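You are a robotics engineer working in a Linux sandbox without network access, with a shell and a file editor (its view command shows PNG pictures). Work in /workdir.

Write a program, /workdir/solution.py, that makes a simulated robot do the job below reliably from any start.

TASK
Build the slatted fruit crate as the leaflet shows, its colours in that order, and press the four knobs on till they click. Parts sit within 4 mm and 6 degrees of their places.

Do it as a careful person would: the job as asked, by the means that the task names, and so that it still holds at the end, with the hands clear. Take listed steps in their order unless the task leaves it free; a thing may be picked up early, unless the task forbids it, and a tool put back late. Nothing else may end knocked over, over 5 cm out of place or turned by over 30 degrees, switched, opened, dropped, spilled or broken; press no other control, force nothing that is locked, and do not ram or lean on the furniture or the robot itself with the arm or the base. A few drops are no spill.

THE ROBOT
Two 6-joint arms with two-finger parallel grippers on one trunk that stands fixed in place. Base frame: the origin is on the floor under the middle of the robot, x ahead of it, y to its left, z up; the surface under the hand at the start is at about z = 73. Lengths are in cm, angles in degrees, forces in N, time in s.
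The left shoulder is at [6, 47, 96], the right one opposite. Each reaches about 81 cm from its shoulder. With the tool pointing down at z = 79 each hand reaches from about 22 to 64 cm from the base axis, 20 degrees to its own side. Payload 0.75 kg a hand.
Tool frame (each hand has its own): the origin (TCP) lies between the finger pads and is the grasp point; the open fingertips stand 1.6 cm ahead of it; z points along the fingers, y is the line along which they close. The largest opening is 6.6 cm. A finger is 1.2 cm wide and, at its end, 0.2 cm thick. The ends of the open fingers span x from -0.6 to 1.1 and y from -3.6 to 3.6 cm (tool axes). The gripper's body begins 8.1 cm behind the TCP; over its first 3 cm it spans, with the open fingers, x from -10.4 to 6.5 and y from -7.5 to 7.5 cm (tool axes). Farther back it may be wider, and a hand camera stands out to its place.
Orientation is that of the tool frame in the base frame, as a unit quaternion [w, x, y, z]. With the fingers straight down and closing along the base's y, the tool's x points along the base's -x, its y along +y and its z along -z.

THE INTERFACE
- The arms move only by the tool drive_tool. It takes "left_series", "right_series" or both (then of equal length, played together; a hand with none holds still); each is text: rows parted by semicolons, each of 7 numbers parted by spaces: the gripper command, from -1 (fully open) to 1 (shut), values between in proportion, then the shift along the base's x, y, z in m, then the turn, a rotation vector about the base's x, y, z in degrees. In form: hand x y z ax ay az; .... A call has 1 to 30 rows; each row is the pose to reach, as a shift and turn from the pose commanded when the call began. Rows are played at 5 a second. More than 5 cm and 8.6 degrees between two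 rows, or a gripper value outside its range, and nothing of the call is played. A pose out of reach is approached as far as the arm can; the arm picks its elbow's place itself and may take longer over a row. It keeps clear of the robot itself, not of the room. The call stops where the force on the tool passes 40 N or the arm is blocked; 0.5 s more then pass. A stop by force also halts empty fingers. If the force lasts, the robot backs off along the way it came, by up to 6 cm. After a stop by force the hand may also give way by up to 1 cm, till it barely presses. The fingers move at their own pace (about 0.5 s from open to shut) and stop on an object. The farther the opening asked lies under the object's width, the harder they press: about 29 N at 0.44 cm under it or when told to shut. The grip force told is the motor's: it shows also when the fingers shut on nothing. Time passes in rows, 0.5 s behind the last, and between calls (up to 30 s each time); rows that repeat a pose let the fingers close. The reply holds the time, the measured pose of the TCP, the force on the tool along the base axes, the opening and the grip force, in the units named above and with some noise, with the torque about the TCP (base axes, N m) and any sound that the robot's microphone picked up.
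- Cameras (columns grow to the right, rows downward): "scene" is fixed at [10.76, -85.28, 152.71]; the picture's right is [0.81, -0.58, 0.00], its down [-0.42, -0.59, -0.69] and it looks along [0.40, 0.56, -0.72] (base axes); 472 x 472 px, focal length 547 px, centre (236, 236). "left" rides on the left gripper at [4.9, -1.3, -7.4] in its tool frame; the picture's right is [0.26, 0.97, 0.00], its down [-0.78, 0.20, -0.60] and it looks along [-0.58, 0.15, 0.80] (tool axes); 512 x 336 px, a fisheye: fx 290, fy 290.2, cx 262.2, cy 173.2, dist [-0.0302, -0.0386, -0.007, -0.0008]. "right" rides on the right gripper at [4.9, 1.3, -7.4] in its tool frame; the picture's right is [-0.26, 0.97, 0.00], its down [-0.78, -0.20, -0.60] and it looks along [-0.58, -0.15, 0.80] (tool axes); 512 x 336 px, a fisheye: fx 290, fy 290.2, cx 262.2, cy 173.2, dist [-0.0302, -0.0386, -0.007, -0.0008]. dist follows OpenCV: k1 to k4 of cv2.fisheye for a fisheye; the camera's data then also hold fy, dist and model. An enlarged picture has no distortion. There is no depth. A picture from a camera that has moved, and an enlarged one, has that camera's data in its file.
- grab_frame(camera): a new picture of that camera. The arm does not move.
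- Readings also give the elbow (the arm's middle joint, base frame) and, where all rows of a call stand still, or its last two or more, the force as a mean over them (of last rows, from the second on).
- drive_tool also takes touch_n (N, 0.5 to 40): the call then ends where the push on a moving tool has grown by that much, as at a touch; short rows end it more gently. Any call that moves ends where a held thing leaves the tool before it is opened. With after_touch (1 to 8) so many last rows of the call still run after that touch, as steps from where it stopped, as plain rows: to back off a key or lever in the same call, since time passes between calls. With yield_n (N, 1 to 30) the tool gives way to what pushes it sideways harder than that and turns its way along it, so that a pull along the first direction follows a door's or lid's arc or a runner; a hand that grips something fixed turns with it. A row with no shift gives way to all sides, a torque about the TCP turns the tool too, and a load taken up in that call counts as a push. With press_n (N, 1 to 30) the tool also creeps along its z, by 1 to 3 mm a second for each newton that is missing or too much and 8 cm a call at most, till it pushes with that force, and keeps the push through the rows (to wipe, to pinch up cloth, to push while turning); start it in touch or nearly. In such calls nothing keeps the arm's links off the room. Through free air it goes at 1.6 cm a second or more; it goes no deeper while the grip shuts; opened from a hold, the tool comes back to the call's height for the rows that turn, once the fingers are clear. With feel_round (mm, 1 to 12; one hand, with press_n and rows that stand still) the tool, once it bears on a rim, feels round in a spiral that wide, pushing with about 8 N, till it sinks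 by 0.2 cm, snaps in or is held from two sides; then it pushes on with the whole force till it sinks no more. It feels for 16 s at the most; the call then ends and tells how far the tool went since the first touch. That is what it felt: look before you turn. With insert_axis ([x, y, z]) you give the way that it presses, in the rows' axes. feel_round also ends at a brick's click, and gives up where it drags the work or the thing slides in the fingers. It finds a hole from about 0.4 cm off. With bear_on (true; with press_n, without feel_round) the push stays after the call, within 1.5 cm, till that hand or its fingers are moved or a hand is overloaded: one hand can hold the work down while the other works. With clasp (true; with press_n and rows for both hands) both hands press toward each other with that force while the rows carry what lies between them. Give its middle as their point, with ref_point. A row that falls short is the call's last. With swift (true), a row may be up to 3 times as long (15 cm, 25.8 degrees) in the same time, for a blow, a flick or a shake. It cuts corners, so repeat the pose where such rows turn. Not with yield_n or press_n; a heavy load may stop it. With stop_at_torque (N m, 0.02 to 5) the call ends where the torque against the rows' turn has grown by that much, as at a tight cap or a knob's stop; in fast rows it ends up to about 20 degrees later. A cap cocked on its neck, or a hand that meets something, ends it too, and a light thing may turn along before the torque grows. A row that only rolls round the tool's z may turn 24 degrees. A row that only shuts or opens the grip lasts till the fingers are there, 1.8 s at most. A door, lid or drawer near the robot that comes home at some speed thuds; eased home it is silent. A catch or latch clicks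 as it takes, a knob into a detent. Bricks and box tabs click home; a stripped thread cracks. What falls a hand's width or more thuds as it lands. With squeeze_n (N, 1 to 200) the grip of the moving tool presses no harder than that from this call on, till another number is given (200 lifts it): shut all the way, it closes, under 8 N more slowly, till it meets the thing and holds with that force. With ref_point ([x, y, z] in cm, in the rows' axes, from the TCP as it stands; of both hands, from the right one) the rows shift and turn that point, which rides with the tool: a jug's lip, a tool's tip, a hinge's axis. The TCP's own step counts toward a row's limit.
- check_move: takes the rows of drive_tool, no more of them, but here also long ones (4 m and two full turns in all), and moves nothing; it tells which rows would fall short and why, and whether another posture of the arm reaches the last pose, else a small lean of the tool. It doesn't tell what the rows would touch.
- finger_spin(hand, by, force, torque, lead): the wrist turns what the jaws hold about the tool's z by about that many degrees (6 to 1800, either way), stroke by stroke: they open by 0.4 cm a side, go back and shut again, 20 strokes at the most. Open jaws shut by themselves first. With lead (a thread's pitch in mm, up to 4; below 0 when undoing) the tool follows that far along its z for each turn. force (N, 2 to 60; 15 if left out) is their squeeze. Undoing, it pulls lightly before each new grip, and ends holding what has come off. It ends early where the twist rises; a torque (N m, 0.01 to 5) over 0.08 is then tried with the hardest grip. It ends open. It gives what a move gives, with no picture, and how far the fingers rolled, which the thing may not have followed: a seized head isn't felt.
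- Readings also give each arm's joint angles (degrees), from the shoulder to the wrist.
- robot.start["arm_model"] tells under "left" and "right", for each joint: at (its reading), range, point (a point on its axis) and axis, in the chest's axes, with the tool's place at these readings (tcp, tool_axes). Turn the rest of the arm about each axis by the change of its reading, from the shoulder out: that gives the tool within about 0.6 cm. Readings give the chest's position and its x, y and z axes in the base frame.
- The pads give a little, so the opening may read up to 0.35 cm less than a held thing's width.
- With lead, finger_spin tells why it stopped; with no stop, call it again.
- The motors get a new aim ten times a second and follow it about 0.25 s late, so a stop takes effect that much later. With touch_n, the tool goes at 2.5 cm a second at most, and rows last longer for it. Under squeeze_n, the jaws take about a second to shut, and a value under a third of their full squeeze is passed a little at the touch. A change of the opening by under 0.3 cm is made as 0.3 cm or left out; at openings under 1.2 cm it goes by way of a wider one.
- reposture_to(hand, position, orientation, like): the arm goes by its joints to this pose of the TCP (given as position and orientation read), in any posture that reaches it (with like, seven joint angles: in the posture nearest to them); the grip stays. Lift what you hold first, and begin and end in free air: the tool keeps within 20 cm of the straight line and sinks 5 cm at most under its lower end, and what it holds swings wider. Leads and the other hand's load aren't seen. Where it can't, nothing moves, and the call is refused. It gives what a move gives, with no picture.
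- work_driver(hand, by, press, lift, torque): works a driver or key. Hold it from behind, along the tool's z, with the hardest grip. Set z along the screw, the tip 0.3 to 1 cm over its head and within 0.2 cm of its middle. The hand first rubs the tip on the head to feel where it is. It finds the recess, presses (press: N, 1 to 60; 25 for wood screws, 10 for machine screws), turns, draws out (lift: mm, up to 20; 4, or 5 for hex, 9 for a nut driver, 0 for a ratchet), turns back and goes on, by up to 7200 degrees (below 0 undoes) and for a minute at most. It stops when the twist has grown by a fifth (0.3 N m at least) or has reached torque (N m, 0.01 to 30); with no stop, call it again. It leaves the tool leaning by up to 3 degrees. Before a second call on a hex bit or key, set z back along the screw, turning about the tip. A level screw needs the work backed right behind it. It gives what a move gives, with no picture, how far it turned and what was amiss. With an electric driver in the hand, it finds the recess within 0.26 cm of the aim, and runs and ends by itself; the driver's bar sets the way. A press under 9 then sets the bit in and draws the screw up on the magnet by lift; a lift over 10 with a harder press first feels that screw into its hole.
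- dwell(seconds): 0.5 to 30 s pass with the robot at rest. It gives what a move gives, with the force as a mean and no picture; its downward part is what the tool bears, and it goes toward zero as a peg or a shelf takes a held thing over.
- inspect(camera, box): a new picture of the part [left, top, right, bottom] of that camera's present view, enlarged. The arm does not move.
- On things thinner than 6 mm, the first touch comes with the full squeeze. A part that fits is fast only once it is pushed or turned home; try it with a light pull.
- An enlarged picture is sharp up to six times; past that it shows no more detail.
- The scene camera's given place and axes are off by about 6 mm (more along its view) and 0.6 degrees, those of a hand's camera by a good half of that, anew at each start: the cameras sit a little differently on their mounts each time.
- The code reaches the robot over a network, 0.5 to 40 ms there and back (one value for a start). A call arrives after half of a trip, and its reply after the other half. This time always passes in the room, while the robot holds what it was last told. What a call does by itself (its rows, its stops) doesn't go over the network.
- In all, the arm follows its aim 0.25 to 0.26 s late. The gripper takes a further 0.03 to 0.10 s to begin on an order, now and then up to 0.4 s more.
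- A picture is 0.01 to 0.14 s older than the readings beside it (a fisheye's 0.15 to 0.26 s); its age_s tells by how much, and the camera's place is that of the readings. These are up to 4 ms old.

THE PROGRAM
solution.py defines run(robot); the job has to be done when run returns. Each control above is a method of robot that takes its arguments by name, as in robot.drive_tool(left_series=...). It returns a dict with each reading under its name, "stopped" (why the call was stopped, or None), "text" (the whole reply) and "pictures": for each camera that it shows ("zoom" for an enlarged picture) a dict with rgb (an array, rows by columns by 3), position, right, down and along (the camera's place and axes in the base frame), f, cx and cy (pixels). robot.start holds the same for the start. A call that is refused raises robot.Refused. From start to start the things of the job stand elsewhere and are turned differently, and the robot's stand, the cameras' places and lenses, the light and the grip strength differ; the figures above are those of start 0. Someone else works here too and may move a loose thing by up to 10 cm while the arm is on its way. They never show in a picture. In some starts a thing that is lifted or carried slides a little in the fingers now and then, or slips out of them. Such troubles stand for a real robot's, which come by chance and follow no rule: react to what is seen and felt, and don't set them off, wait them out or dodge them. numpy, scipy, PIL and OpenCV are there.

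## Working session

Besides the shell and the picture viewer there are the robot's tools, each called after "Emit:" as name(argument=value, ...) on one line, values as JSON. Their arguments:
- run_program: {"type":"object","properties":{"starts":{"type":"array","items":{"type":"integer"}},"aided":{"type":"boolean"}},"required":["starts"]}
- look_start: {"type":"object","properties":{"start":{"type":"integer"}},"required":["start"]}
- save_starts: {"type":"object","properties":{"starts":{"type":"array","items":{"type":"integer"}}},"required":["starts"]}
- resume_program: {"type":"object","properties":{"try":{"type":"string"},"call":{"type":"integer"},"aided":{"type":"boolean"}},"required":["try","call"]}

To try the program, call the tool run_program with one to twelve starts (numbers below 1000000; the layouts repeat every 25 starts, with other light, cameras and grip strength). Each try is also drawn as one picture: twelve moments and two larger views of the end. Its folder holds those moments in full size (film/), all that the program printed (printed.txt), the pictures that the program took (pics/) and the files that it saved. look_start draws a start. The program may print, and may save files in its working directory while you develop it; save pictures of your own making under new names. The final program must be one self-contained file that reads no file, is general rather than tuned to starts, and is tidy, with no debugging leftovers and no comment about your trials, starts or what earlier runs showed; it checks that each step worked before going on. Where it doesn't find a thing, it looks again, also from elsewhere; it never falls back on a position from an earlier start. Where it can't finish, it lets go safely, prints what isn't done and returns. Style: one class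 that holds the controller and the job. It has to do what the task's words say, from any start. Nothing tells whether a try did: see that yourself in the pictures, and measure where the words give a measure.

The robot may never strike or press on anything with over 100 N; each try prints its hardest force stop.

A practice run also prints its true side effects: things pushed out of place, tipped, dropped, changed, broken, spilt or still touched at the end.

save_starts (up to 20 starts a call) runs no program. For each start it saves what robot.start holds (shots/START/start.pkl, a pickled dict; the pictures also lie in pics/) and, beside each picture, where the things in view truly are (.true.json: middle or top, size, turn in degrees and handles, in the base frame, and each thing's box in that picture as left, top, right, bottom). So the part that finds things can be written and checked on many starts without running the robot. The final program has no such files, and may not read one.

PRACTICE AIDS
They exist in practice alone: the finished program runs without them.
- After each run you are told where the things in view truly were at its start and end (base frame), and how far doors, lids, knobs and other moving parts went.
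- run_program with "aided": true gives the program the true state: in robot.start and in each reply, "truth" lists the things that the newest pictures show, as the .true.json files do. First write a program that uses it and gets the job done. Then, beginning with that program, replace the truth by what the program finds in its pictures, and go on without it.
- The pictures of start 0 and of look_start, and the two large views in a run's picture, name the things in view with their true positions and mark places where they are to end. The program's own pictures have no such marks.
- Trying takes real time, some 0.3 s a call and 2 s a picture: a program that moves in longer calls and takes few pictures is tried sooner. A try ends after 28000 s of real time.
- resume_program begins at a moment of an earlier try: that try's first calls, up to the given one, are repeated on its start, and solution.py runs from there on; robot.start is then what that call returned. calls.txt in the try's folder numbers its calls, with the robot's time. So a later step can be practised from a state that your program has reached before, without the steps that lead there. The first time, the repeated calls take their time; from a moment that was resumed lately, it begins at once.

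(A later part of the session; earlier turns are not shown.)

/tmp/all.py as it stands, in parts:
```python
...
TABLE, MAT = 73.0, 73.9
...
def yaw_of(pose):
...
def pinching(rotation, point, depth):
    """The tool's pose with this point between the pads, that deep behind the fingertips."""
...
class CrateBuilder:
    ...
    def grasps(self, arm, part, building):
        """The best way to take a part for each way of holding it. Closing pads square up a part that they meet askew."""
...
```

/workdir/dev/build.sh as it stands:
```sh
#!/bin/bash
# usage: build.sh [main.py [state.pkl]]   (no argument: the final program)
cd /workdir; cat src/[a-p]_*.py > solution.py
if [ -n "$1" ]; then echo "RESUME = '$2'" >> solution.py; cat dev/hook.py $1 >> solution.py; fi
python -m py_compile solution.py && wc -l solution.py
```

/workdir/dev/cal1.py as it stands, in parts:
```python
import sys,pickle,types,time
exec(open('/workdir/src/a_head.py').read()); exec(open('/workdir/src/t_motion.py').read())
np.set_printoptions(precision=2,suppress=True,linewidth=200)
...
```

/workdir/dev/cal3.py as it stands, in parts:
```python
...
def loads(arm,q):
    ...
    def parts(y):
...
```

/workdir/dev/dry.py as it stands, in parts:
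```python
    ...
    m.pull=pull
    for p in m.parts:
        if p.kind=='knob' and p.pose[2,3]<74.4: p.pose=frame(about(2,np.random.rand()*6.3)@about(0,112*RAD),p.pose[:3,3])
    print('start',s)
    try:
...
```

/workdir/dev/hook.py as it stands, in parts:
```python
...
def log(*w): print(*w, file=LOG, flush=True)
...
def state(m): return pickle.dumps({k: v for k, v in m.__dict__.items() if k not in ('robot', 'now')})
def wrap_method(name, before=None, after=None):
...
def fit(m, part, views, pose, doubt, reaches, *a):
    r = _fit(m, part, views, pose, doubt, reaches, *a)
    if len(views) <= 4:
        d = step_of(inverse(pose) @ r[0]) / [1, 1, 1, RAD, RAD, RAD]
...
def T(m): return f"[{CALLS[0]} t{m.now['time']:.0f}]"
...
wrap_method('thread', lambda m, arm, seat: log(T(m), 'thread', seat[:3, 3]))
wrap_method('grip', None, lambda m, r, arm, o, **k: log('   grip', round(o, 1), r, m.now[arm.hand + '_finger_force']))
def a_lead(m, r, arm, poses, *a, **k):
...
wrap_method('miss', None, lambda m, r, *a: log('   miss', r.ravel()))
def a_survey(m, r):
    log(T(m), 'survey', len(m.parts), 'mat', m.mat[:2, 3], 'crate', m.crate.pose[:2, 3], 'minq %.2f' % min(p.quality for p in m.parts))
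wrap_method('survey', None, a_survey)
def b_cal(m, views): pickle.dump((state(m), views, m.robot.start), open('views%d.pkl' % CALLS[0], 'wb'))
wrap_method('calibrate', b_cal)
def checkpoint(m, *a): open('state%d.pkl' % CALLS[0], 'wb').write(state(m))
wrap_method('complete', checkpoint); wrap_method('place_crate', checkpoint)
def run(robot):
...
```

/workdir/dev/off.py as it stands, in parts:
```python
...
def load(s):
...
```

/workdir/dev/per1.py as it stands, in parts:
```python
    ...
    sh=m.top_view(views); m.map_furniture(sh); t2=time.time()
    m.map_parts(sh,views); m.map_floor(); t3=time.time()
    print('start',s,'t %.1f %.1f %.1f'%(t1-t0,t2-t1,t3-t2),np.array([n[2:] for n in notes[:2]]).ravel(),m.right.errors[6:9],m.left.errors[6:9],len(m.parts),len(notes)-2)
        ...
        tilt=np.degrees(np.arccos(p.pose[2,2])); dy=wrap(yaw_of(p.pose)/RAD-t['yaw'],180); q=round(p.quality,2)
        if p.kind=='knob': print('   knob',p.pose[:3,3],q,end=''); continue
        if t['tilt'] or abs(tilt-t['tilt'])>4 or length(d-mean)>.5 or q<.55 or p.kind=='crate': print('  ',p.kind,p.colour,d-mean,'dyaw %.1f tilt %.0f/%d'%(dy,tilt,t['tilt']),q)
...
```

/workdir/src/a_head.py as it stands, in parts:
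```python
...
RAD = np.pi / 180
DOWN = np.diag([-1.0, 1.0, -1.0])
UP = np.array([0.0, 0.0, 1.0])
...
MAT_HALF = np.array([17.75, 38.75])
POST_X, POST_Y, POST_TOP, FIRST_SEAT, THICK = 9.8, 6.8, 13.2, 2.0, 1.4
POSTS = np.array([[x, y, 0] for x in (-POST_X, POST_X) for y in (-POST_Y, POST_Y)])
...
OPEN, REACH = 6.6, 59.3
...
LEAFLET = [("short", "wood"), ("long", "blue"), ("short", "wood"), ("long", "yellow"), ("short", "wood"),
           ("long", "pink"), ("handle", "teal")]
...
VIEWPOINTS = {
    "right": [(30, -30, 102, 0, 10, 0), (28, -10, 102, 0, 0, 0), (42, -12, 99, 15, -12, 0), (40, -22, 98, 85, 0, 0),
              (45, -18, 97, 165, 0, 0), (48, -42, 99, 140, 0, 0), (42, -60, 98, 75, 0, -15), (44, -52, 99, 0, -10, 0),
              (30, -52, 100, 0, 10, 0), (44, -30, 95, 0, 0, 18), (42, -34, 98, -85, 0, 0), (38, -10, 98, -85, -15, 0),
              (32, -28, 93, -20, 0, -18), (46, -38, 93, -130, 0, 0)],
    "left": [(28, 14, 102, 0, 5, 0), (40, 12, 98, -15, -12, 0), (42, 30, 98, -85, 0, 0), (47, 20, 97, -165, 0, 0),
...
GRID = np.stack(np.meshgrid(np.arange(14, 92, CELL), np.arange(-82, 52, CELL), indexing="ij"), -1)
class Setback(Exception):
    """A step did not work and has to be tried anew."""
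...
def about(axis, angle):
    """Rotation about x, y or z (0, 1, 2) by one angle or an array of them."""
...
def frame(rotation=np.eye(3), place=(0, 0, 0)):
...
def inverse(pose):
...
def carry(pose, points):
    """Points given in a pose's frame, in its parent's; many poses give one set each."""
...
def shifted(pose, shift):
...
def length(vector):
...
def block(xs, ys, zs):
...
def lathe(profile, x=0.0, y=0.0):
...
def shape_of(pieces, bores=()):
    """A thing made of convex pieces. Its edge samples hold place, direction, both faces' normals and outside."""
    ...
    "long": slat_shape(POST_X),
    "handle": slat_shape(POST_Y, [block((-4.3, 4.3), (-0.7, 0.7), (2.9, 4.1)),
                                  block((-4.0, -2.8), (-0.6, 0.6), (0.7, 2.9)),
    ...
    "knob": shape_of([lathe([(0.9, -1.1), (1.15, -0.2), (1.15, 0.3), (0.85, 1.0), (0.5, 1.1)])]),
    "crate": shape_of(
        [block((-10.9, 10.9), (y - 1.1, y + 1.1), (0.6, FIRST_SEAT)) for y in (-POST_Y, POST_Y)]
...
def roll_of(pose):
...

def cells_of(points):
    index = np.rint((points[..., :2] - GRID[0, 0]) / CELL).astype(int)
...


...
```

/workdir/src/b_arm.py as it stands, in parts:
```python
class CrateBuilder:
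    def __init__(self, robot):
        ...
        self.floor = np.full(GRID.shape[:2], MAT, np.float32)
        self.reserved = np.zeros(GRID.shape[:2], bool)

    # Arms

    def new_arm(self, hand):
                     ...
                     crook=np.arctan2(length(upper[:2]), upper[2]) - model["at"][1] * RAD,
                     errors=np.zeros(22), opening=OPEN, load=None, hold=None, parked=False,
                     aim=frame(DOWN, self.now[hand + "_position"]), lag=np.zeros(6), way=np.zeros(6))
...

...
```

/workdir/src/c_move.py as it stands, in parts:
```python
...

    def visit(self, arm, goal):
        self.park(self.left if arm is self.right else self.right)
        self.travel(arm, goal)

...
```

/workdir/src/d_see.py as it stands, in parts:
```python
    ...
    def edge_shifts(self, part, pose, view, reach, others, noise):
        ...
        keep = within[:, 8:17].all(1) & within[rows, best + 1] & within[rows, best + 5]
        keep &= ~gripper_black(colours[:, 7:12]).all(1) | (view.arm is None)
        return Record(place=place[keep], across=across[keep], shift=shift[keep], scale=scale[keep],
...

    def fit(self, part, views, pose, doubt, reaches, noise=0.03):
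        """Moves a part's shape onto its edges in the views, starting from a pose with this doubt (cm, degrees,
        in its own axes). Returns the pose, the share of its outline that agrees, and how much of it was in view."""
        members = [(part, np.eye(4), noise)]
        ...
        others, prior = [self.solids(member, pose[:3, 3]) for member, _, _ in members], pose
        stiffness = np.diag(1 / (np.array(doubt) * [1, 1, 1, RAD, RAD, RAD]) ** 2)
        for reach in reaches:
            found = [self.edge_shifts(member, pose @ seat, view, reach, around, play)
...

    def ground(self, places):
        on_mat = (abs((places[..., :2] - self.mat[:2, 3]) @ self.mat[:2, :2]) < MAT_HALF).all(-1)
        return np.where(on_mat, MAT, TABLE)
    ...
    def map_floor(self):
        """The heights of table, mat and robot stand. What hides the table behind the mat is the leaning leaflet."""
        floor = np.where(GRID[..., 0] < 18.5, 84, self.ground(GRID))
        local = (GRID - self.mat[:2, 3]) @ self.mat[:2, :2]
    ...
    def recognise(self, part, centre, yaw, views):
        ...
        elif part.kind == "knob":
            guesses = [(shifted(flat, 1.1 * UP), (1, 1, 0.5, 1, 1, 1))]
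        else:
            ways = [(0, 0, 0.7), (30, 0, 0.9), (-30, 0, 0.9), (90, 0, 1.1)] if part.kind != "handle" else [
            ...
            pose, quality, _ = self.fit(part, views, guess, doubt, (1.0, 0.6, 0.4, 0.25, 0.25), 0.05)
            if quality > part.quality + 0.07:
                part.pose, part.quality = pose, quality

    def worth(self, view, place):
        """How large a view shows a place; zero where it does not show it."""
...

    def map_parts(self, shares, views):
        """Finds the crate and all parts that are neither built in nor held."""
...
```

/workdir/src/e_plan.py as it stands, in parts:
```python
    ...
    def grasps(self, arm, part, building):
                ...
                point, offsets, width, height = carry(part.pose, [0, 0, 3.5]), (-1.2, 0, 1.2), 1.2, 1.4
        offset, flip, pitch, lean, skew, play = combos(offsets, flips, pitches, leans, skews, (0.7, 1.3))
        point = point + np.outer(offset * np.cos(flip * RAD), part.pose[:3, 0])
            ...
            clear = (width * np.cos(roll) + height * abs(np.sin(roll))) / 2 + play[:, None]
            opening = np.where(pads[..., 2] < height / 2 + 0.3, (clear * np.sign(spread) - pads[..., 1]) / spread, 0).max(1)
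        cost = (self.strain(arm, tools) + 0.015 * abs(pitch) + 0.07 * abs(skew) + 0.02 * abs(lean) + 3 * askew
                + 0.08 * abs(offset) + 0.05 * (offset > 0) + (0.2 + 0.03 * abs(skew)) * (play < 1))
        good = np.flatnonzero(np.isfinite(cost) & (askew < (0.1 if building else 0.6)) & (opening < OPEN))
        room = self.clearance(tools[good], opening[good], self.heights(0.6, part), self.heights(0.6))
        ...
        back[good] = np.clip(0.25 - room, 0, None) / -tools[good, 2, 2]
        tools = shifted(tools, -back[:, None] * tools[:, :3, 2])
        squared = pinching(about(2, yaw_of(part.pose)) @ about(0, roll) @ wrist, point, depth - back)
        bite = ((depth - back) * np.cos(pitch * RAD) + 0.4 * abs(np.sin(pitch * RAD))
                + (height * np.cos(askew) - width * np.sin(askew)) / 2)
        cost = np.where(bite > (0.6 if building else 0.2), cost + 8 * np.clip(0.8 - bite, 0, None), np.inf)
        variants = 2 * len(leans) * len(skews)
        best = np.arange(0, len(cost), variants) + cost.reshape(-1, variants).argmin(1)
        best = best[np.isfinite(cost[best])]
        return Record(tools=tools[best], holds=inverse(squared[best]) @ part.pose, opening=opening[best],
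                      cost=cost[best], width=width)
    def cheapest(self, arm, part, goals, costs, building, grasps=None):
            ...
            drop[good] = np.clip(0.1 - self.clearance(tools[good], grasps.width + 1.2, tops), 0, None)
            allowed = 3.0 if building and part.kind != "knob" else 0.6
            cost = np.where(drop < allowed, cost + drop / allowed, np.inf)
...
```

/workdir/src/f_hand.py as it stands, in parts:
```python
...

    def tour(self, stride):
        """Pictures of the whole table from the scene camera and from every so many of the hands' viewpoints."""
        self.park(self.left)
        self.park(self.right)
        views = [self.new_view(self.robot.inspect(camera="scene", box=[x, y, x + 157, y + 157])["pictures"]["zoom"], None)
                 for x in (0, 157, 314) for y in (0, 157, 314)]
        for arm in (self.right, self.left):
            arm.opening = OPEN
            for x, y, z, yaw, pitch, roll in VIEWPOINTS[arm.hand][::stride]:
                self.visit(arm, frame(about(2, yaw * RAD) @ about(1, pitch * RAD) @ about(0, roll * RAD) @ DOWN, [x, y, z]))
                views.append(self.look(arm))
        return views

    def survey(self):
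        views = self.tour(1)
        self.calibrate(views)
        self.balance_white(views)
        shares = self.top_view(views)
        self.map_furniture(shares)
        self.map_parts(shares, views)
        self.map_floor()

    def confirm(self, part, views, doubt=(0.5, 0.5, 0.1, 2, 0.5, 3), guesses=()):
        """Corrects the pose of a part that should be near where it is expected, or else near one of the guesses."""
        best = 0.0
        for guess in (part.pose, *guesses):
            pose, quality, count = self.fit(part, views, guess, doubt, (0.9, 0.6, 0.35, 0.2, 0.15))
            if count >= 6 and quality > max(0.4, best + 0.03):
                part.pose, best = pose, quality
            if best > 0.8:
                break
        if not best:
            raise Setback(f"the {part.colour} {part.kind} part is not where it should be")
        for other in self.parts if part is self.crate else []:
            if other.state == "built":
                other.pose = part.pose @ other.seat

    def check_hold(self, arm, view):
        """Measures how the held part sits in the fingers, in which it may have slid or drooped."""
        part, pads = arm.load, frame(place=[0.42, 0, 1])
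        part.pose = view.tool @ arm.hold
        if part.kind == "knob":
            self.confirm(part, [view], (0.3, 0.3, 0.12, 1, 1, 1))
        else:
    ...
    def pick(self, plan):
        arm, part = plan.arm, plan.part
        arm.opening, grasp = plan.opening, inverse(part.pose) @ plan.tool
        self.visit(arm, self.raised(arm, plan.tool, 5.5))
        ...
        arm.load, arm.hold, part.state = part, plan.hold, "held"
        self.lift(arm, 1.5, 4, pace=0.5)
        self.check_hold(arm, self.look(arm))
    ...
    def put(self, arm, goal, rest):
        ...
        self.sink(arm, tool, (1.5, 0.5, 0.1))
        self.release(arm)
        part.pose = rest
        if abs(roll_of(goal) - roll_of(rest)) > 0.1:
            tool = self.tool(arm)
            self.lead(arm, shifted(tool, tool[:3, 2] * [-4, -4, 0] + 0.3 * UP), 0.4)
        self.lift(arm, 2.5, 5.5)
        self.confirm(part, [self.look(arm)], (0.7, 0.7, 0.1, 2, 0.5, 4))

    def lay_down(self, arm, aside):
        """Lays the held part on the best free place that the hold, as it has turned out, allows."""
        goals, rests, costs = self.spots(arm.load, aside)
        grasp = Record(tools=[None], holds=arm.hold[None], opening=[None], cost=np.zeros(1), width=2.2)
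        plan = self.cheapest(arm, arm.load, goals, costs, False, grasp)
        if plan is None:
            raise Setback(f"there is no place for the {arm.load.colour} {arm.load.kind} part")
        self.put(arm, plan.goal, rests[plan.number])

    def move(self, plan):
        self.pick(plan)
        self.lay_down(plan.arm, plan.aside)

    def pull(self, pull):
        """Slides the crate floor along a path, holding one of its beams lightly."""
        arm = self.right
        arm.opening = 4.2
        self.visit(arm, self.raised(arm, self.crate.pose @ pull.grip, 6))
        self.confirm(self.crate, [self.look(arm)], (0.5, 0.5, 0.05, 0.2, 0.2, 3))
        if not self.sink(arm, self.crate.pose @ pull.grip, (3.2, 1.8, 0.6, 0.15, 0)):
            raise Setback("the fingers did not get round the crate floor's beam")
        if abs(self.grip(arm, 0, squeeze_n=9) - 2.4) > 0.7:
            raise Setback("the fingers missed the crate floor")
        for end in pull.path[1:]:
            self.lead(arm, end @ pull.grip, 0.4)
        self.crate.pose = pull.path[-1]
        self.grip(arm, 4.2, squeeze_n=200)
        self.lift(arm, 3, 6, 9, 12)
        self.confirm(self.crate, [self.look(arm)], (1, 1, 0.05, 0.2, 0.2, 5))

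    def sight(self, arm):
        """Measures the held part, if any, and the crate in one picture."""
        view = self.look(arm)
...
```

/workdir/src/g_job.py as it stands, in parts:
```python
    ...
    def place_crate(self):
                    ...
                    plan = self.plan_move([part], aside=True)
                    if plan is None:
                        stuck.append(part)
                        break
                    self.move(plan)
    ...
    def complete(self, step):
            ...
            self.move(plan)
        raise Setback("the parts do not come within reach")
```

View /tmp/m.png

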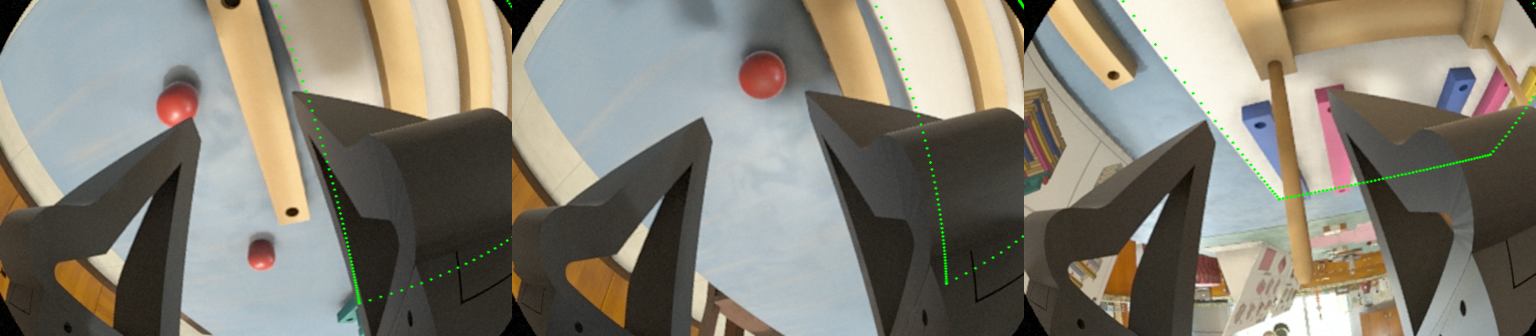

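```bash
cd /workdir && python - <<'E'
def edit(p,*pairs):
    s=open(p).read()
    for a,b in pairs:
        if isinstance(a,tuple): a=s[s.index(a[0]):s.index(a[1]) if a[1] else None]
        assert s.count(a)==1,(p,a,s.count(a)); s=s.replace(a,b)
    open(p,'w').write(s)
open('dev/ed.py','w').write('''def edit(p,*pairs):
    p='/workdir/'+p; s=open(p).read()
    for a,b in pairs:
        if isinstance(a,tuple): i=s.index(a[0]); a=s[i:s.index(a[1],i) if a[1] else None]
        assert s.count(a)==1,(p,a,s.count(a)); s=s.replace(a,b)
    open(p,'w').write(s)
''')
edit('src/a_head.py',
 (('    "handle": slat_shape(','    "crate": shape_of('),'''    "handle": slat_shape(POST_Y, [block((-4.5, 4.5), (-0.7, 0.7), (2.9, 4.1)),
                                  block((-4.2, -3.0), (-0.6, 0.6), (0.7, 2.9)),
                                  block((3.0, 4.2), (-0.6, 0.6), (0.7, 2.9))]),
    "knob": shape_of([lathe([(0.88, -1.1), (1.06, -0.83), (1.15, 0.1), (0.94, 0.75), (0.48, 1.05), (0.1, 1.1)])],
                     [(0, -1.1, -1)]),
'''),
 ('''def cells_of(''','''def knob_pose(pose):
    """A knob's pose without the turn about its bore: upright, or rolled about a level x axis."""
    x, y, z = pose[:3, 2]
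    return frame(about(2, np.arctan2(x, -y)) @ about(0, np.arccos(z)) if lying(pose) else np.eye(3), pose[:3, 3])


def cells_of('''))
edit('src/b_arm.py',
 ("        self.reserved = np.zeros(GRID.shape[:2], bool)\n","        self.reserved = np.zeros(GRID.shape[:2], bool)\n        self.botched = []\n"),
 ("load=None, hold=None, parked=False,","load=None, hold=None, source=None, parked=False,"))
edit('src/d_see.py',
 ("keep &= ~gripper_black(colours[:, 7:12]).all(1) | (view.arm is None)","keep &= ~gripper_black(colours[:, 7:12]).all(1)"),
 ('''(cm, degrees,
        in its own axes)''','''(cm, degrees,
        along it, across and up)'''),
 ("        stiffness = np.diag(1 / (np.array(doubt) * [1, 1, 1, RAD, RAD, RAD]) ** 2)\n",
  "        level = np.kron(np.eye(2), about(0, roll_of(pose)))\n        stiffness = level.T / (np.array(doubt) * [1, 1, 1, RAD, RAD, RAD]) ** 2 @ level\n"),
 ('''    def ground(self, places):
        on_mat = (abs((places[..., :2] - self.mat[:2, 3]) @ self.mat[:2, :2]) < MAT_HALF).all(-1)''','''    def ground(self, places, margin=0.0):
        on_mat = (abs((places[..., :2] - self.mat[:2, 3]) @ self.mat[:2, :2]) < MAT_HALF + margin).all(-1)'''),
 ("84, self.ground(GRID))","84, self.ground(GRID, 0.5))"),
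 ('''            guesses = [(shifted(flat, 1.1 * UP), (1, 1, 0.5, 1, 1, 1))]
''','''            guesses = [(shifted(flat, 1.1 * UP), (1, 1, 0.2, 1, 1, 1))]
            guesses += [(flat @ frame(about(2, way * RAD) @ about(0, 100 * RAD), 1.15 * UP), (1, 1, 0.4, 12, 3, 20))
                        for way in range(0, 360, 45)]
'''),
 ('''            if quality > part.quality + 0.07:
                part.pose, part.quality = pose, quality
''','''            if quality > part.quality + (0.005 if part.kind == "knob" and part.quality > 0 and lying(part.pose) else 0.06):
                part.pose, part.quality = knob_pose(pose) if part.kind == "knob" else pose, quality
            if part.quality > 0.82:
                break
'''),
 (('    def map_parts(',None),'''    def map_crate(self, shares, views):
        if self.crate and self.relocate(self.crate, views, (0.5, 0.5, 0.1, 0.3, 0.3, 3)):
            return
        crates = self.detect("crate", "wood", 1, shares["wood"], views)
        if not crates:
            raise Setback("the crate floor is not in view")
        if self.crate is None:
            self.crate = crates[0]
        ways = [crates[0].pose @ frame(about(2, way)) for way in (0, np.pi)]
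        if not self.relocate(self.crate, views, (1, 1, 0.1, 0.5, 0.5, 5), ways):
            raise Setback("the crate is not in view")

    def map_seats(self, views):
        """Finds parts that are on the posts although they were not seen to get there."""
        step = next((step for step in STEPS if self.free_seats(step)), None)
        for seat in self.free_seats(step) if step else []:
            place = self.crate.pose @ seat
            part = Record(kind=step.kind, colour=step.colour, pose=place, state="built", seat=seat)
            guesses = [shifted(place, rise * UP) for rise in np.arange(0.7, POST_TOP + 1 - seat[2, 3], 0.7)]
            if self.relocate(part, views, (0.08, 0.08, 0.5, 2, 3, 0.5), guesses) > 0.6:
                miss = self.miss(part.pose, part.kind, seat)
                if miss[:, 2].min() > -0.4 and length(miss[:, :2]).max() < 0.4:
                    self.parts.append(part)

    def map_parts(self, shares, views):
        """Finds all parts that are not built in."""
        needed = 2 * LEAFLET + 4 * [("knob", "red")]
        for kind, colour in dict.fromkeys(needed):
            count = needed.count((kind, colour)) - sum((part.kind, part.colour) == (kind, colour) for part in self.parts)
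            if count:
                self.parts += self.detect(kind, colour, count, shares[colour] * ~self.cover(self.crate, 0.3), views)
'''),
 ('''    def worth(''','''    def relocate(self, part, views, doubt, guesses=()):
        """Corrects the pose of a part that should be where it was or at one of the guesses; tells how well it fits."""
        best, place = 0.0, part.pose[:3, 3]
        views = sorted(views, key=lambda view: -self.worth(view, place))[:10]
        for guess in (part.pose, *guesses):
            pose, quality, count = self.fit(part, views, guess, doubt, (0.9, 0.6, 0.35, 0.2, 0.15))
            if count >= 6 and quality > max(0.4, best + 0.03):
                part.pose, best = pose, quality
            if best > 0.8:
                break
        for other in self.parts if part is self.crate else []:
            if other.state == "built":
                other.pose = part.pose @ other.seat
        return best

    def worth('''))
edit('src/e_plan.py',
 ("        good = np.flatnonzero(np.isfinite(cost) & (askew <","        for tool in self.botched:\n            cost += 3 * ((abs(tools - tool) * [6, 6, 6, 1]).max((1, 2)) < 1)\n        good = np.flatnonzero(np.isfinite(cost) & (askew <"),
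 ('''allowed = 3.0 if building and part.kind != "knob" else 0.6''','''allowed = 0.6 if not building else 0.1 if part.kind == "knob" else 3.0'''))
edit('src/f_hand.py',
 (('    def tour(','    def check_hold('),'''    def tour(self, stride):
        """Pictures of the whole table from every so many of the hands' viewpoints, then from the scene camera."""
        views = []
        for arm in (self.right, self.left):
            for x, y, z, yaw, pitch, roll in VIEWPOINTS[arm.hand][::stride]:
                self.visit(arm, frame(about(2, yaw * RAD) @ about(1, pitch * RAD) @ about(0, roll * RAD) @ DOWN, [x, y, z]), OPEN)
                views.append(self.look(arm))
        self.park(self.left)
        tiles = [self.robot.inspect(camera="scene", box=[x, y, x + 157, y + 157]) for x in (0, 157, 314) for y in (0, 157, 314)]
        return views + [self.new_view(tile["pictures"]["zoom"], None) for tile in tiles]

    def survey(self, stride):
        """Maps everything anew; the first survey also calibrates the arms and the cameras."""
        first = self.crate is None
        views = self.tour(1 if first else stride)
        if first:
            self.calibrate(views)
            self.balance_white(views)
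        shares = self.top_view(views)
        if first:
            self.map_furniture(shares)
        self.parts = [part for part in self.parts if part.state == "built"]
        self.map_crate(shares, views)
        self.map_seats(views)
        self.map_parts(shares, views)
        if first:
            self.map_floor()
        for part in self.parts:
            if (part.kind, part.state) == ("knob", "loose") and (lying(part.pose) or part.quality < 0.7):
                self.study(part, views)

    def study(self, knob, views):
        """Looks at a knob closely from several sides, to see which way its bore points."""
        place, tops = knob.pose[:3, 3], self.heights(2.0)
        tools = frame(about(2, np.arange(0, 360, 60) * RAD) @ DOWN, place) @ frame(place=[4, 0, -9])
        free = [np.isfinite(self.strain(arm, tools)) & (self.clearance(tools, OPEN, tops) > 2) for arm in (self.right, self.left)]
        arm, free = max(zip((self.right, self.left), free), key=lambda pair: pair[1].sum())
        close = []
        for tool in tools[free][:4]:
            self.visit(arm, tool, OPEN)
            close.append(self.enlarge(self.look(arm), place, 2.5))
        self.recognise(knob, place[:2], 0.0, close if len(close) > 1 else close + views)

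    def confirm(self, part, views, doubt=(0.5, 0.5, 0.1, 2, 0.5, 3), guesses=()):
        if part.kind == "knob":
            views = [self.enlarge(views[0], part.pose[:3, 3], 2.5)]
        if self.relocate(part, views, doubt, guesses) < (0.6 if part.kind == "knob" else 0.4):
            raise Setback(f"the {part.colour} {part.kind} part is not where it should be")

'''),
 ("self.confirm(part, [view], (0.3, 0.3, 0.12, 1, 1, 1))","self.confirm(part, [view], (0.3, 0.3, 0.2, 3, 3, 3))"),
 (('''        arm.opening, grasp = plan.opening''','''        self.lift(arm, 1.5, 4'''),'''        grasp = inverse(part.pose) @ plan.tool
        self.visit(arm, self.raised(arm, plan.tool, 5.5), plan.opening)
        self.confirm(part, [self.look(arm)])
        tool = part.pose @ grasp
        arm.source = shifted(tool, (plan.tool[2, 3] - tool[2, 3]) * UP)
        if not self.sink(arm, arm.source, (3.2, 1.8, 0.6, 0.15, 0)) or abs(self.grip(arm, 0) - plan.width) > 0.6:
            self.botched.append(plan.tool)
            raise Setback(f"the fingers missed the {part.colour} {part.kind} part")
        arm.load, arm.hold, part.state = part, plan.hold, "held"
'''),
 ('''        if plan is None:
            raise Setback(f"there is no place for the {arm.load.colour} {arm.load.kind} part")
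        self.put(arm, plan.goal, rests[plan.number])''','''        self.put(arm, *((plan.goal, rests[plan.number]) if plan else 2 * [arm.source @ arm.hold]))'''),
 ('''that the hold, as it has turned out, allows."""''','''that the hold allows, or else back where it came from."""'''),
 ('''        arm.opening = 4.2
        self.visit(arm, self.raised(arm, self.crate.pose @ pull.grip, 6))''','''        self.visit(arm, self.raised(arm, self.crate.pose @ pull.grip, 6), 4.2)'''),
 (('''        self.release(arm)
        part.pose = self.crate.pose @ seat''',None),'''        self.release(arm)
        self.lift(arm, *np.linspace(0, tips - lowest + 3, 5)[1:])
        self.check_seat(arm, part, seat)

    def check_seat(self, arm, part, seat):
        part.pose = self.crate.pose @ seat
        view = self.sight(arm)
        part.pose = self.crate.pose @ seat
        self.confirm(part, [view], (0.05, 0.05, 0.5, 1, 3, 0.3))
        if abs(self.miss(part.pose, part.kind, seat)).max() > 0.35:
            raise Setback(f"the {part.colour} {part.kind} part is not down in its place")
        part.state, part.seat = "built", seat

    def press_on(self, arm, seat):
        part, tips = arm.load, POST_TOP + 1.1 - seat[2, 3]
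        self.visit(arm, self.aim_at(arm, seat, tips + 6))
        self.lead(arm, self.aim_at(arm, seat, tips + 4))
        self.sight(arm)
        self.lead(arm, self.aim_at(arm, seat, tips + 2.5))
        self.align(arm, seat, tips)
        for rise in (tips - 0.1, tips - 0.5, tips - 0.9, 0.2, 0, -0.1, -0.1, -0.15, -0.15, -0.15, -0.2, -0.2, -0.2):
            self.lead(arm, self.aim_at(arm, seat, rise))
            self.miss(self.tool(arm) @ arm.hold, part.kind, seat)
            if "click" in self.now["text"] or self.now[arm.hand + "_ft_force"][2] > 32:
                break
        self.release(arm)
        self.lift(arm, 1.5, 3, 6)
        self.check_seat(arm, part, seat)

    def build_in(self, plan, seat):
        self.pick(plan)
        (self.press_on if plan.part.kind == "knob" else self.thread)(plan.arm, seat)

    def recover(self):
        """Gets both hands empty and clear of the work."""
        self.reserved[:] = False
        for arm in (self.right, self.left):
            if arm.parked:
                continue
            if arm.load and self.now[arm.hand + "_opening"] < 0.6:
                arm.load.state, arm.load = "loose", None
            if arm.load:
                self.lift(arm, 1.5, 3)
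                holes = carry(inverse(self.crate.pose) @ self.tool(arm) @ arm.hold, spine_of(arm.load.kind)[::10])
                if length(holes[:, None, :2] - POSTS[:, :2]).min() < 1:
                    self.lift(arm, *np.linspace(0, max(1, POST_TOP + 3 - holes[:, 2].min()), 6)[1:], pace=0.5)
                self.lay_down(arm, False)
            else:
                self.grip(arm, min(OPEN, max(3.6, self.now[arm.hand + "_opening"])), squeeze_n=200)
                self.lift(arm, 2, 5)
'''))
edit('src/c_move.py',
 ('''    def visit(self, arm, goal):
        self.park(self.left if arm is self.right else self.right)
''','''    def visit(self, arm, goal, opening=None):
        self.park(self.left if arm is self.right else self.right)
        arm.opening = opening or arm.opening
'''))
edit('src/g_job.py',
 ('''        raise Setback("the parts do not come within reach")''','''        raise Setback("the parts do not come within reach")

    def build(self):
        for attempt in range(12):
            try:
                self.recover()
                self.survey(2 - (attempt + 1) % 2)
                if not any(part.state == "built" for part in self.parts):
                    self.place_crate()
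                for step in STEPS:
                    self.complete(step)
                break
            except (Setback, self.robot.Refused) as trouble:
                print("Setback:", trouble)
        self.park(self.right)
'''))
edit('dev/hook.py',
 ("def a_survey(m, r):","def a_survey(m, r, *a):"),
 ("wrap_method('grip', None,","wrap_method('press_on', lambda m, arm, seat: log(T(m), 'press', seat[:3, 3]))\nwrap_method('study', None, lambda m, r, k, *a: log(T(m), 'study', k.pose[:3, 3], k.pose[:3, 2], '%.2f' % k.quality))\n_init = Setback.__init__\ndef s_init(s, w): _init(s, w); log('[%d] SETBACK' % CALLS[0], w, '<'.join(f.name for f in traceback.extract_stack()[::-1] if f.name not in ('g', 's_init'))[:70])\nSetback.__init__ = s_init\nwrap_method('grip', None,"),
 ("def b_cal(m, views): pickle.dump((state(m), views, m.robot.start), open('views%d.pkl' % CALLS[0], 'wb'))\nwrap_method('calibrate', b_cal)","def a_tour(m, views, *a): pickle.dump((m.__dict__ | dict(robot=None, now=None), views), open('views%d.pkl' % CALLS[0], 'wb'))\nwrap_method('tour', None, a_tour)"),
 ("'minq %.2f' % min(p.quality for p in m.parts))","'minq %.2f' % min(getattr(p, 'quality', 1) for p in m.parts), 'built', sum(p.state == 'built' for p in m.parts))"),
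 ("wrap_method('place_crate', checkpoint)","wrap_method('place_crate', checkpoint); wrap_method('recover', checkpoint)"),
 ("    if len(views) <= 4:","    if len(views) <= 2:"))
edit('dev/per1.py',("m.map_parts(sh,views)","m.map_crate(sh,views); m.map_parts(sh,views)"),("print('   knob',p.pose[:3,3],q,end='')","print('   knob',p.pose[:3,3],p.pose[:3,2] if lying(p.pose) else '',q,end='')"))
edit('dev/dry.py',("    for p in m.parts:\n        if p.kind=='knob' and p.pose[2,3]<74.4: p.pose=frame(about(2,np.random.rand()*6.3)@about(0,112*RAD),p.pose[:3,3])\n",""))
E
cat > dev/m1.py <<'E'
def main(m):
    m.build()
E
(OMP_NUM_THREADS=1 timeout 250 python dev/per1.py 0 2 3 5 > /tmp/p1.txt 2>&1 & OMP_NUM_THREADS=1 timeout 250 python dev/per1.py 6 8 9 11 > /tmp/p2.txt 2>&1; wait); cat /tmp/p1.txt /tmp/p2.txt | grep -v "crate\|short\|start"| head -30
(OMP_NUM_THREADS=1 timeout 120 python dev/dry.py 0 2 3 5 > /tmp/d1.txt 2>&1 & OMP_NUM_THREADS=1 timeout 120 python dev/dry.py 6 8 9 11 > /tmp/d2.txt 2>&1; wait); cat /tmp/d1.txt /tmp/d2.txt | cut -c1-150 | head -50
```

```text
   knob [ 29.46 -39.88  75.07]  0.86   knob [45.33 -9.85 74.99]  0.84   knob [30.95 -4.21 75.  ]  0.83   knob [ 25.57 -11.44  74.14] [-0.79 -0.53 -0.32] 0.78
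   knob [ 29.59 -26.37  75.04]  0.89   knob [ 46.05 -33.8   75.03]  0.86   knob [ 36.23 -24.95  75.05]  0.85   knob [25.26 -2.58 74.96]  0.83
   knob [ 31.55 -40.72  75.04]  0.82   knob [29.71 -3.79 74.99]  0.79   knob [32.12 -8.67 74.99]  0.79   knob [ 29.03 -24.37  75.01]  0.78
   handle teal [-0.19 -0.2  -0.01] dyaw -1.0 tilt 9/10 0.74
   handle teal [-0.43 -0.03 -0.  ] dyaw -0.8 tilt 98/97 0.65
   knob [ 39.11 -23.81  75.06]  0.9   knob [43.86 -6.33 75.1 ]  0.89   knob [ 31.08 -10.9   74.39]  0.69   knob [31.94 21.94 74.12]  0.65
   handle teal [ 0.13 -0.08  0.01] dyaw 0.0 tilt 9/10 0.68
   knob [ 31.33 -10.    75.  ]  0.87   knob [42.97  2.93 75.06]  0.82   knob [31.45  2.59 75.06]  0.81   knob [ 22.48 -14.29  74.11] [1.   0.06 0.07] 0.67
   knob [ 43.1  -17.1   75.03]  0.88   knob [42.6   3.55 75.08]  0.88   knob [ 35.7  -18.13  75.  ]  0.88   knob [35.45 15.07 75.07]  0.79
   knob [ 53.27 -34.16  74.96]  0.86   knob [ 32.49 -12.23  75.  ]  0.83   knob [ 39.86 -15.62  74.98]  0.81   knob [30.01 -3.67 75.03]  0.78
   handle teal [-0.   -0.29  0.09] dyaw -0.7 tilt 5/5 0.72
   handle teal [ 0.22 -0.38  0.03] dyaw 0.5 tilt 97/97 0.65
   knob [ 31.09 -25.72  74.95]  0.8   knob [ 34.52 -19.58  74.93]  0.79   knob [31.08 -6.15 75.05]  0.78   knob [ 29.95 -21.26  74.96]  0.76
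start 0
  move r knob/red from [ 26. -11.] tilt  0 off -0.0 -> [ 37. -68.] yaw  105 roll 109 tilt  0 cost 19.5
  pull [ 57.08 -19.91] [ 40.5 -23. ] yaw 85->85 far 53.6 grip [5.71 6.8  2.68] [ 0.5   0.   -0.87] after 5
  moves 10 time 5
start 2
  pull [ 46.91 -14.74] [ 39.  -21.5] yaw 90->90 far 53.2 grip [-1.95  6.8   2.67] [-0.34  0.   -0.94] after 4
  moves 9 time 5
start 3
  pull [ 50.53 -15.76] [ 39.  -21.5] yaw 89->89 far 53.2 grip [1.95 6.8  2.67] [ 0.34  0.   -0.94] after 3
  SETBACK no wood short part can be reached
  moves 6 time 3
start 5
  pull [ 62.96 -12.68] [ 43.5 -27.5] yaw 86->86 far 53.4 grip [1.95 6.8  2.67] [ 0.34  0.   -0.94] after 5
  moves 15 time 8
start 6
  pull [50.05 -9.71] [ 37.5 -18.5] yaw 177->177 far 54.3 grip [-1.95  6.8   2.67] [-0.34  0.   -0.94] after 4
  moves 9 time 5
start 8
  pull [60.39 -5.92] [ 43.5 -23. ] yaw 7->87 far 55.9 grip [-10.51  -7.02   2.97] [ 0.64  0.13 -0.75] after 6
  moves 13 time 8
start 9
  pull [ 52.29 -14.09] [ 39.  -21.5] yaw 90->90 far 53.2 grip [1.95 6.8  2.67] [ 0.34  0.   -0.94] after 4
  moves 10 time 6
start 11
  pull [ 52.16 -14.54] [ 39.  -21.5] yaw 89->89 far 53.2 grip [1.95 6.8  2.67] [ 0.34  0.   -0.94] after 6
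  moves 12 time 6
```

```bash
cd /workdir && sed -i 's/(lying(part.pose) or part.quality < 0.7)/(lying(part.pose) or part.quality < 0.78)/' src/f_hand.py && cat > /tmp/k.py <<'E'
exec(open('/workdir/dev/fv.py').read().split("if __name__")[0])
st,shots=pickle.load(open('runs/012_start5/shots.pkl','rb'))
m=CrateBuilder.__new__(CrateBuilder); m.__dict__=pickle.loads(st); m.parts=[]
f=m.fit; Q=[]
def fit(*a): r=f(*a); Q.append(round(r[1],2)); return r
m.fit=fit
for p,row in shots[1:]:
    c=p.pose[:3,3].copy()
    for sel in ((0,1,2,3),(0,1),(1,4),(2,5,6),(0,),(4,)):
        Q.clear(); m.recognise(p,c[:2],0.,[row[i][1] for i in sel]); print(sel,p.pose[:3,3],p.pose[:3,2],'%.2f'%p.quality,Q)
d,views,st=pickle.load(open(f'/tmp/map3.pkl','rb')); m=CrateBuilder.__new__(CrateBuilder); m.__dict__=d
m.crate.pose=frame(about(2,89*RAD),[39,-21.5,MAT])
for p in m.parts:
    if p.kind=='short' and abs(roll_of(p.pose))>.2:
        print(p.pose[:3,3],yaw_of(p.pose)/RAD,roll_of(p.pose)/RAD,m.mat[:2,3])
        for arm in (m.right,m.left):
            g=m.grasps(arm,p,False); print(len(g.cost),np.sort(g.cost)[:5])
E
OMP_NUM_THREADS=1 timeout 200 python /tmp/k.py
```

```text
(0, 1, 2, 3) [ 39.08 -23.5   75.26] [0. 0. 1.] 0.79 [0.79, 0.5, 0.48, 0.48, 0.48, 0.48, 0.47, 0.47, 0.49]
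(0, 1) [ 39.08 -23.44  75.21] [0. 0. 1.] 0.87 [0.87]
(1, 4) [ 39.06 -23.44  75.13] [0. 0. 1.] 0.97 [0.97]
(2, 5, 6) [ 39.05 -23.56  75.18] [0. 0. 1.] 0.84 [0.84]
(0,) [ 39.17 -23.47  75.04] [0. 0. 1.] 0.93 [0.93]
(4,) [ 39.09 -23.46  75.05] [0. 0. 1.] 0.99 [0.99]
(0, 1, 2, 3) [ 30.97 -10.67  74.33] [-0.95 -0.3   0.09] 0.69 [0.59, 0.54, 0.56, 0.57, 0.53, 0.57, 0.59, 0.69, 0.69]
(0, 1) [ 30.93 -10.67  74.42] [-0.96 -0.3   0.  ] 0.82 [0.6, 0.58, 0.58, 0.57, 0.55, 0.59, 0.59, 0.82]
(1, 4) [ 30.95 -10.63  74.22] [-0.95 -0.31  0.06] 0.91 [0.64, 0.65, 0.59, 0.55, 0.6, 0.59, 0.58, 0.91]
(2, 5, 6) [ 30.94 -10.69  73.98] [-0.92 -0.35  0.15] 0.67 [0.59, 0.63, 0.65, 0.65, 0.59, 0.57, 0.59, 0.66, 0.67]
(0,) [ 31.2  -10.56  74.4 ] [0.82 0.42 0.39] 0.90 [0.56, 0.48, 0.48, 0.65, 0.9]
(4,) [ 31.09 -10.6   73.96] [-0.31  0.93 -0.21] 0.84 [0.61, 0.52, 0.5, 0.54, 0.77, 0.84]
[ 65.34 -11.22  74.11] 89.37860972481012 27.993771670906952 [ 46.   -15.33]
0 []
0 []
[ 47.72 -55.62  74.49] 4.517016794956927 21.092149359308557 [ 46.   -15.33]
75 [0.59 0.59 0.77 0.77 0.77]
0 []
```

```bash
cd /workdir && python - <<'E'
exec(open('dev/ed.py').read())
edit('src/d_see.py',("            if part.quality > 0.82:\n","            if part.quality > 0.82 and not lying(part.pose):\n"))
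edit('src/f_hand.py',("        self.recognise(knob, place[:2], 0.0, close if len(close) > 1 else close + views)\n",
'''        for _ in range(2):
            self.recognise(knob, place[:2], 0.0, close if len(close) > 1 else close + views)
            for view in close:
                seen = self.fit(knob, [view], knob.pose, (0.2, 0.2, 0.05, 0.1, 0.1, 0.1), (0.3, 0.2))[0]
                view.pose = shifted(view.pose, (knob.pose - seen)[:3, 3])
'''))
edit('src/e_plan.py',(("        tools = shifted(tools, -back[:, None]","        cost = np.where(bite >"),'''        bite = ((depth - back) * np.cos(pitch * RAD) + 0.4 * abs(np.sin(pitch * RAD))
                + (height * np.cos(askew) - width * np.sin(askew)) / 2)
        deeper = np.clip(0.6 - bite, 0, np.minimum(back, 0.3)) * (not building)
        back, bite = back - deeper, bite + deeper * np.cos(pitch * RAD)
        tools = shifted(tools, -back[:, None] * tools[:, :3, 2])
        squared = pinching(about(2, yaw_of(part.pose)) @ about(0, roll) @ wrist, point, depth - back)
'''))
E
cat > /tmp/k.py <<'E'
exec(open('/workdir/dev/fv.py').read().split("if __name__")[0])
d,views,st=pickle.load(open(f'/tmp/map3.pkl','rb')); m=CrateBuilder.__new__(CrateBuilder); m.__dict__=d
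m.crate.pose=frame(about(2,89*RAD),[39,-21.5,MAT])
print(m.floor[cells_of(np.array([[x,-16] for x in range(62,76)]))])
def tr(fr,ev,arg):
    if fr.f_code.co_name!='grasps': return
    def loc(fr,ev,arg):
        if ev=='return':
            L=fr.f_locals; g=L['good']; k=g[np.argsort(-L['bite'][g])[:10]]
            print(np.c_[L['offset'][k],L['flip'][k],L['pitch'][k],L['lean'][k],L['skew'][k],L['play'][k],L['opening'][k],L['back'][k],L['bite'][k],L['cost'][k]])
        return loc
    return loc
p=[p for p in m.parts if p.kind=='short' and p.pose[0,3]>64][0]
sys.settrace(tr); m.grasps(m.right,p,False); sys.settrace(None)
E
OMP_NUM_THREADS=1 timeout 200 python /tmp/k.py
```

```text
[73.9  73.9  73.9  73.   73.   73.   73.   73.   73.33 75.13 76.93 78.73 80.53 82.32]
[[ -5.44   0.   -36.     0.   -24.     0.7    6.01   0.72   0.2     inf]]
```

```bash
cd /workdir && python - <<'E'
exec(open('dev/ed.py').read())
edit('src/e_plan.py',
 ("leans, skews, (0.7, 1.3))","leans, skews, (0.45, 0.75, 1.3))"),
 ('''            opening = np.where(pads[..., 2] < height / 2 + 0.3, (clear * np.sign(spread) - pads[..., 1]) / spread, 0).max(1)
''','''            needs = np.where(pads[..., 2] < height / 2 + 0.3, (clear * np.sign(spread) - pads[..., 1]) / spread, 0)
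            one, other = needs.reshape(len(needs), 2, -1).max(2).T / 2
            tools, opening = shifted(tools, (other - one)[:, None] / 2 * tools[:, :3, 1]), one + other
'''),
 ("(0.2 + 0.03 * abs(skew)) * (play < 1))","(0.2 + 0.02 * abs(skew)) * (play < 1) + 1.5 * (play < 0.5))"),
 ("variants = 2 * len","variants = 3 * len"))
E
OMP_NUM_THREADS=1 timeout 200 python /tmp/k.py;  OMP_NUM_THREADS=1 timeout 120 python dev/dry.py 3 | cut -c1-150 | head; dev/build.sh dev/m1.py
```

```text
[73.9  73.9  73.9  73.   73.   73.   73.   73.   73.33 75.13 76.93 78.73 80.53 82.32]
[[ -5.44   0.   -36.     8.   -32.     0.75   6.46   0.47   0.58   8.4 ]
 [ -5.44   0.   -36.     8.   -32.     0.45   5.74   0.47   0.58   9.92]
 [  5.44 180.    36.     8.   -32.     0.45   6.15   0.48   0.58   9.83]
 [ -5.44   0.   -36.     0.   -32.     0.45   5.79   0.72   0.2     inf]
 [ -5.44   0.   -36.     0.   -24.     0.75   5.67   0.72   0.2     inf]
 [ -5.44   0.   -36.     0.   -24.     0.45   5.01   0.72   0.2     inf]
 [ -5.44   0.   -36.     0.   -32.     0.75   6.5    0.72   0.2     inf]
 [ -3.06   0.   -36.     0.   -32.     0.75   6.5    0.72   0.2     inf]
 [ -3.06   0.   -36.     0.   -32.     0.45   5.79   0.72   0.2     inf]
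 [  5.44 180.    36.     0.   -32.     0.45   6.24   0.75   0.17    inf]]
start 3
  pull [ 50.53 -15.76] [ 39.  -21.5] yaw 89->89 far 53.2 grip [1.95 6.8  2.67] [ 0.34  0.   -0.94] after 3
  moves 8 time 6
1450 solution.py
```

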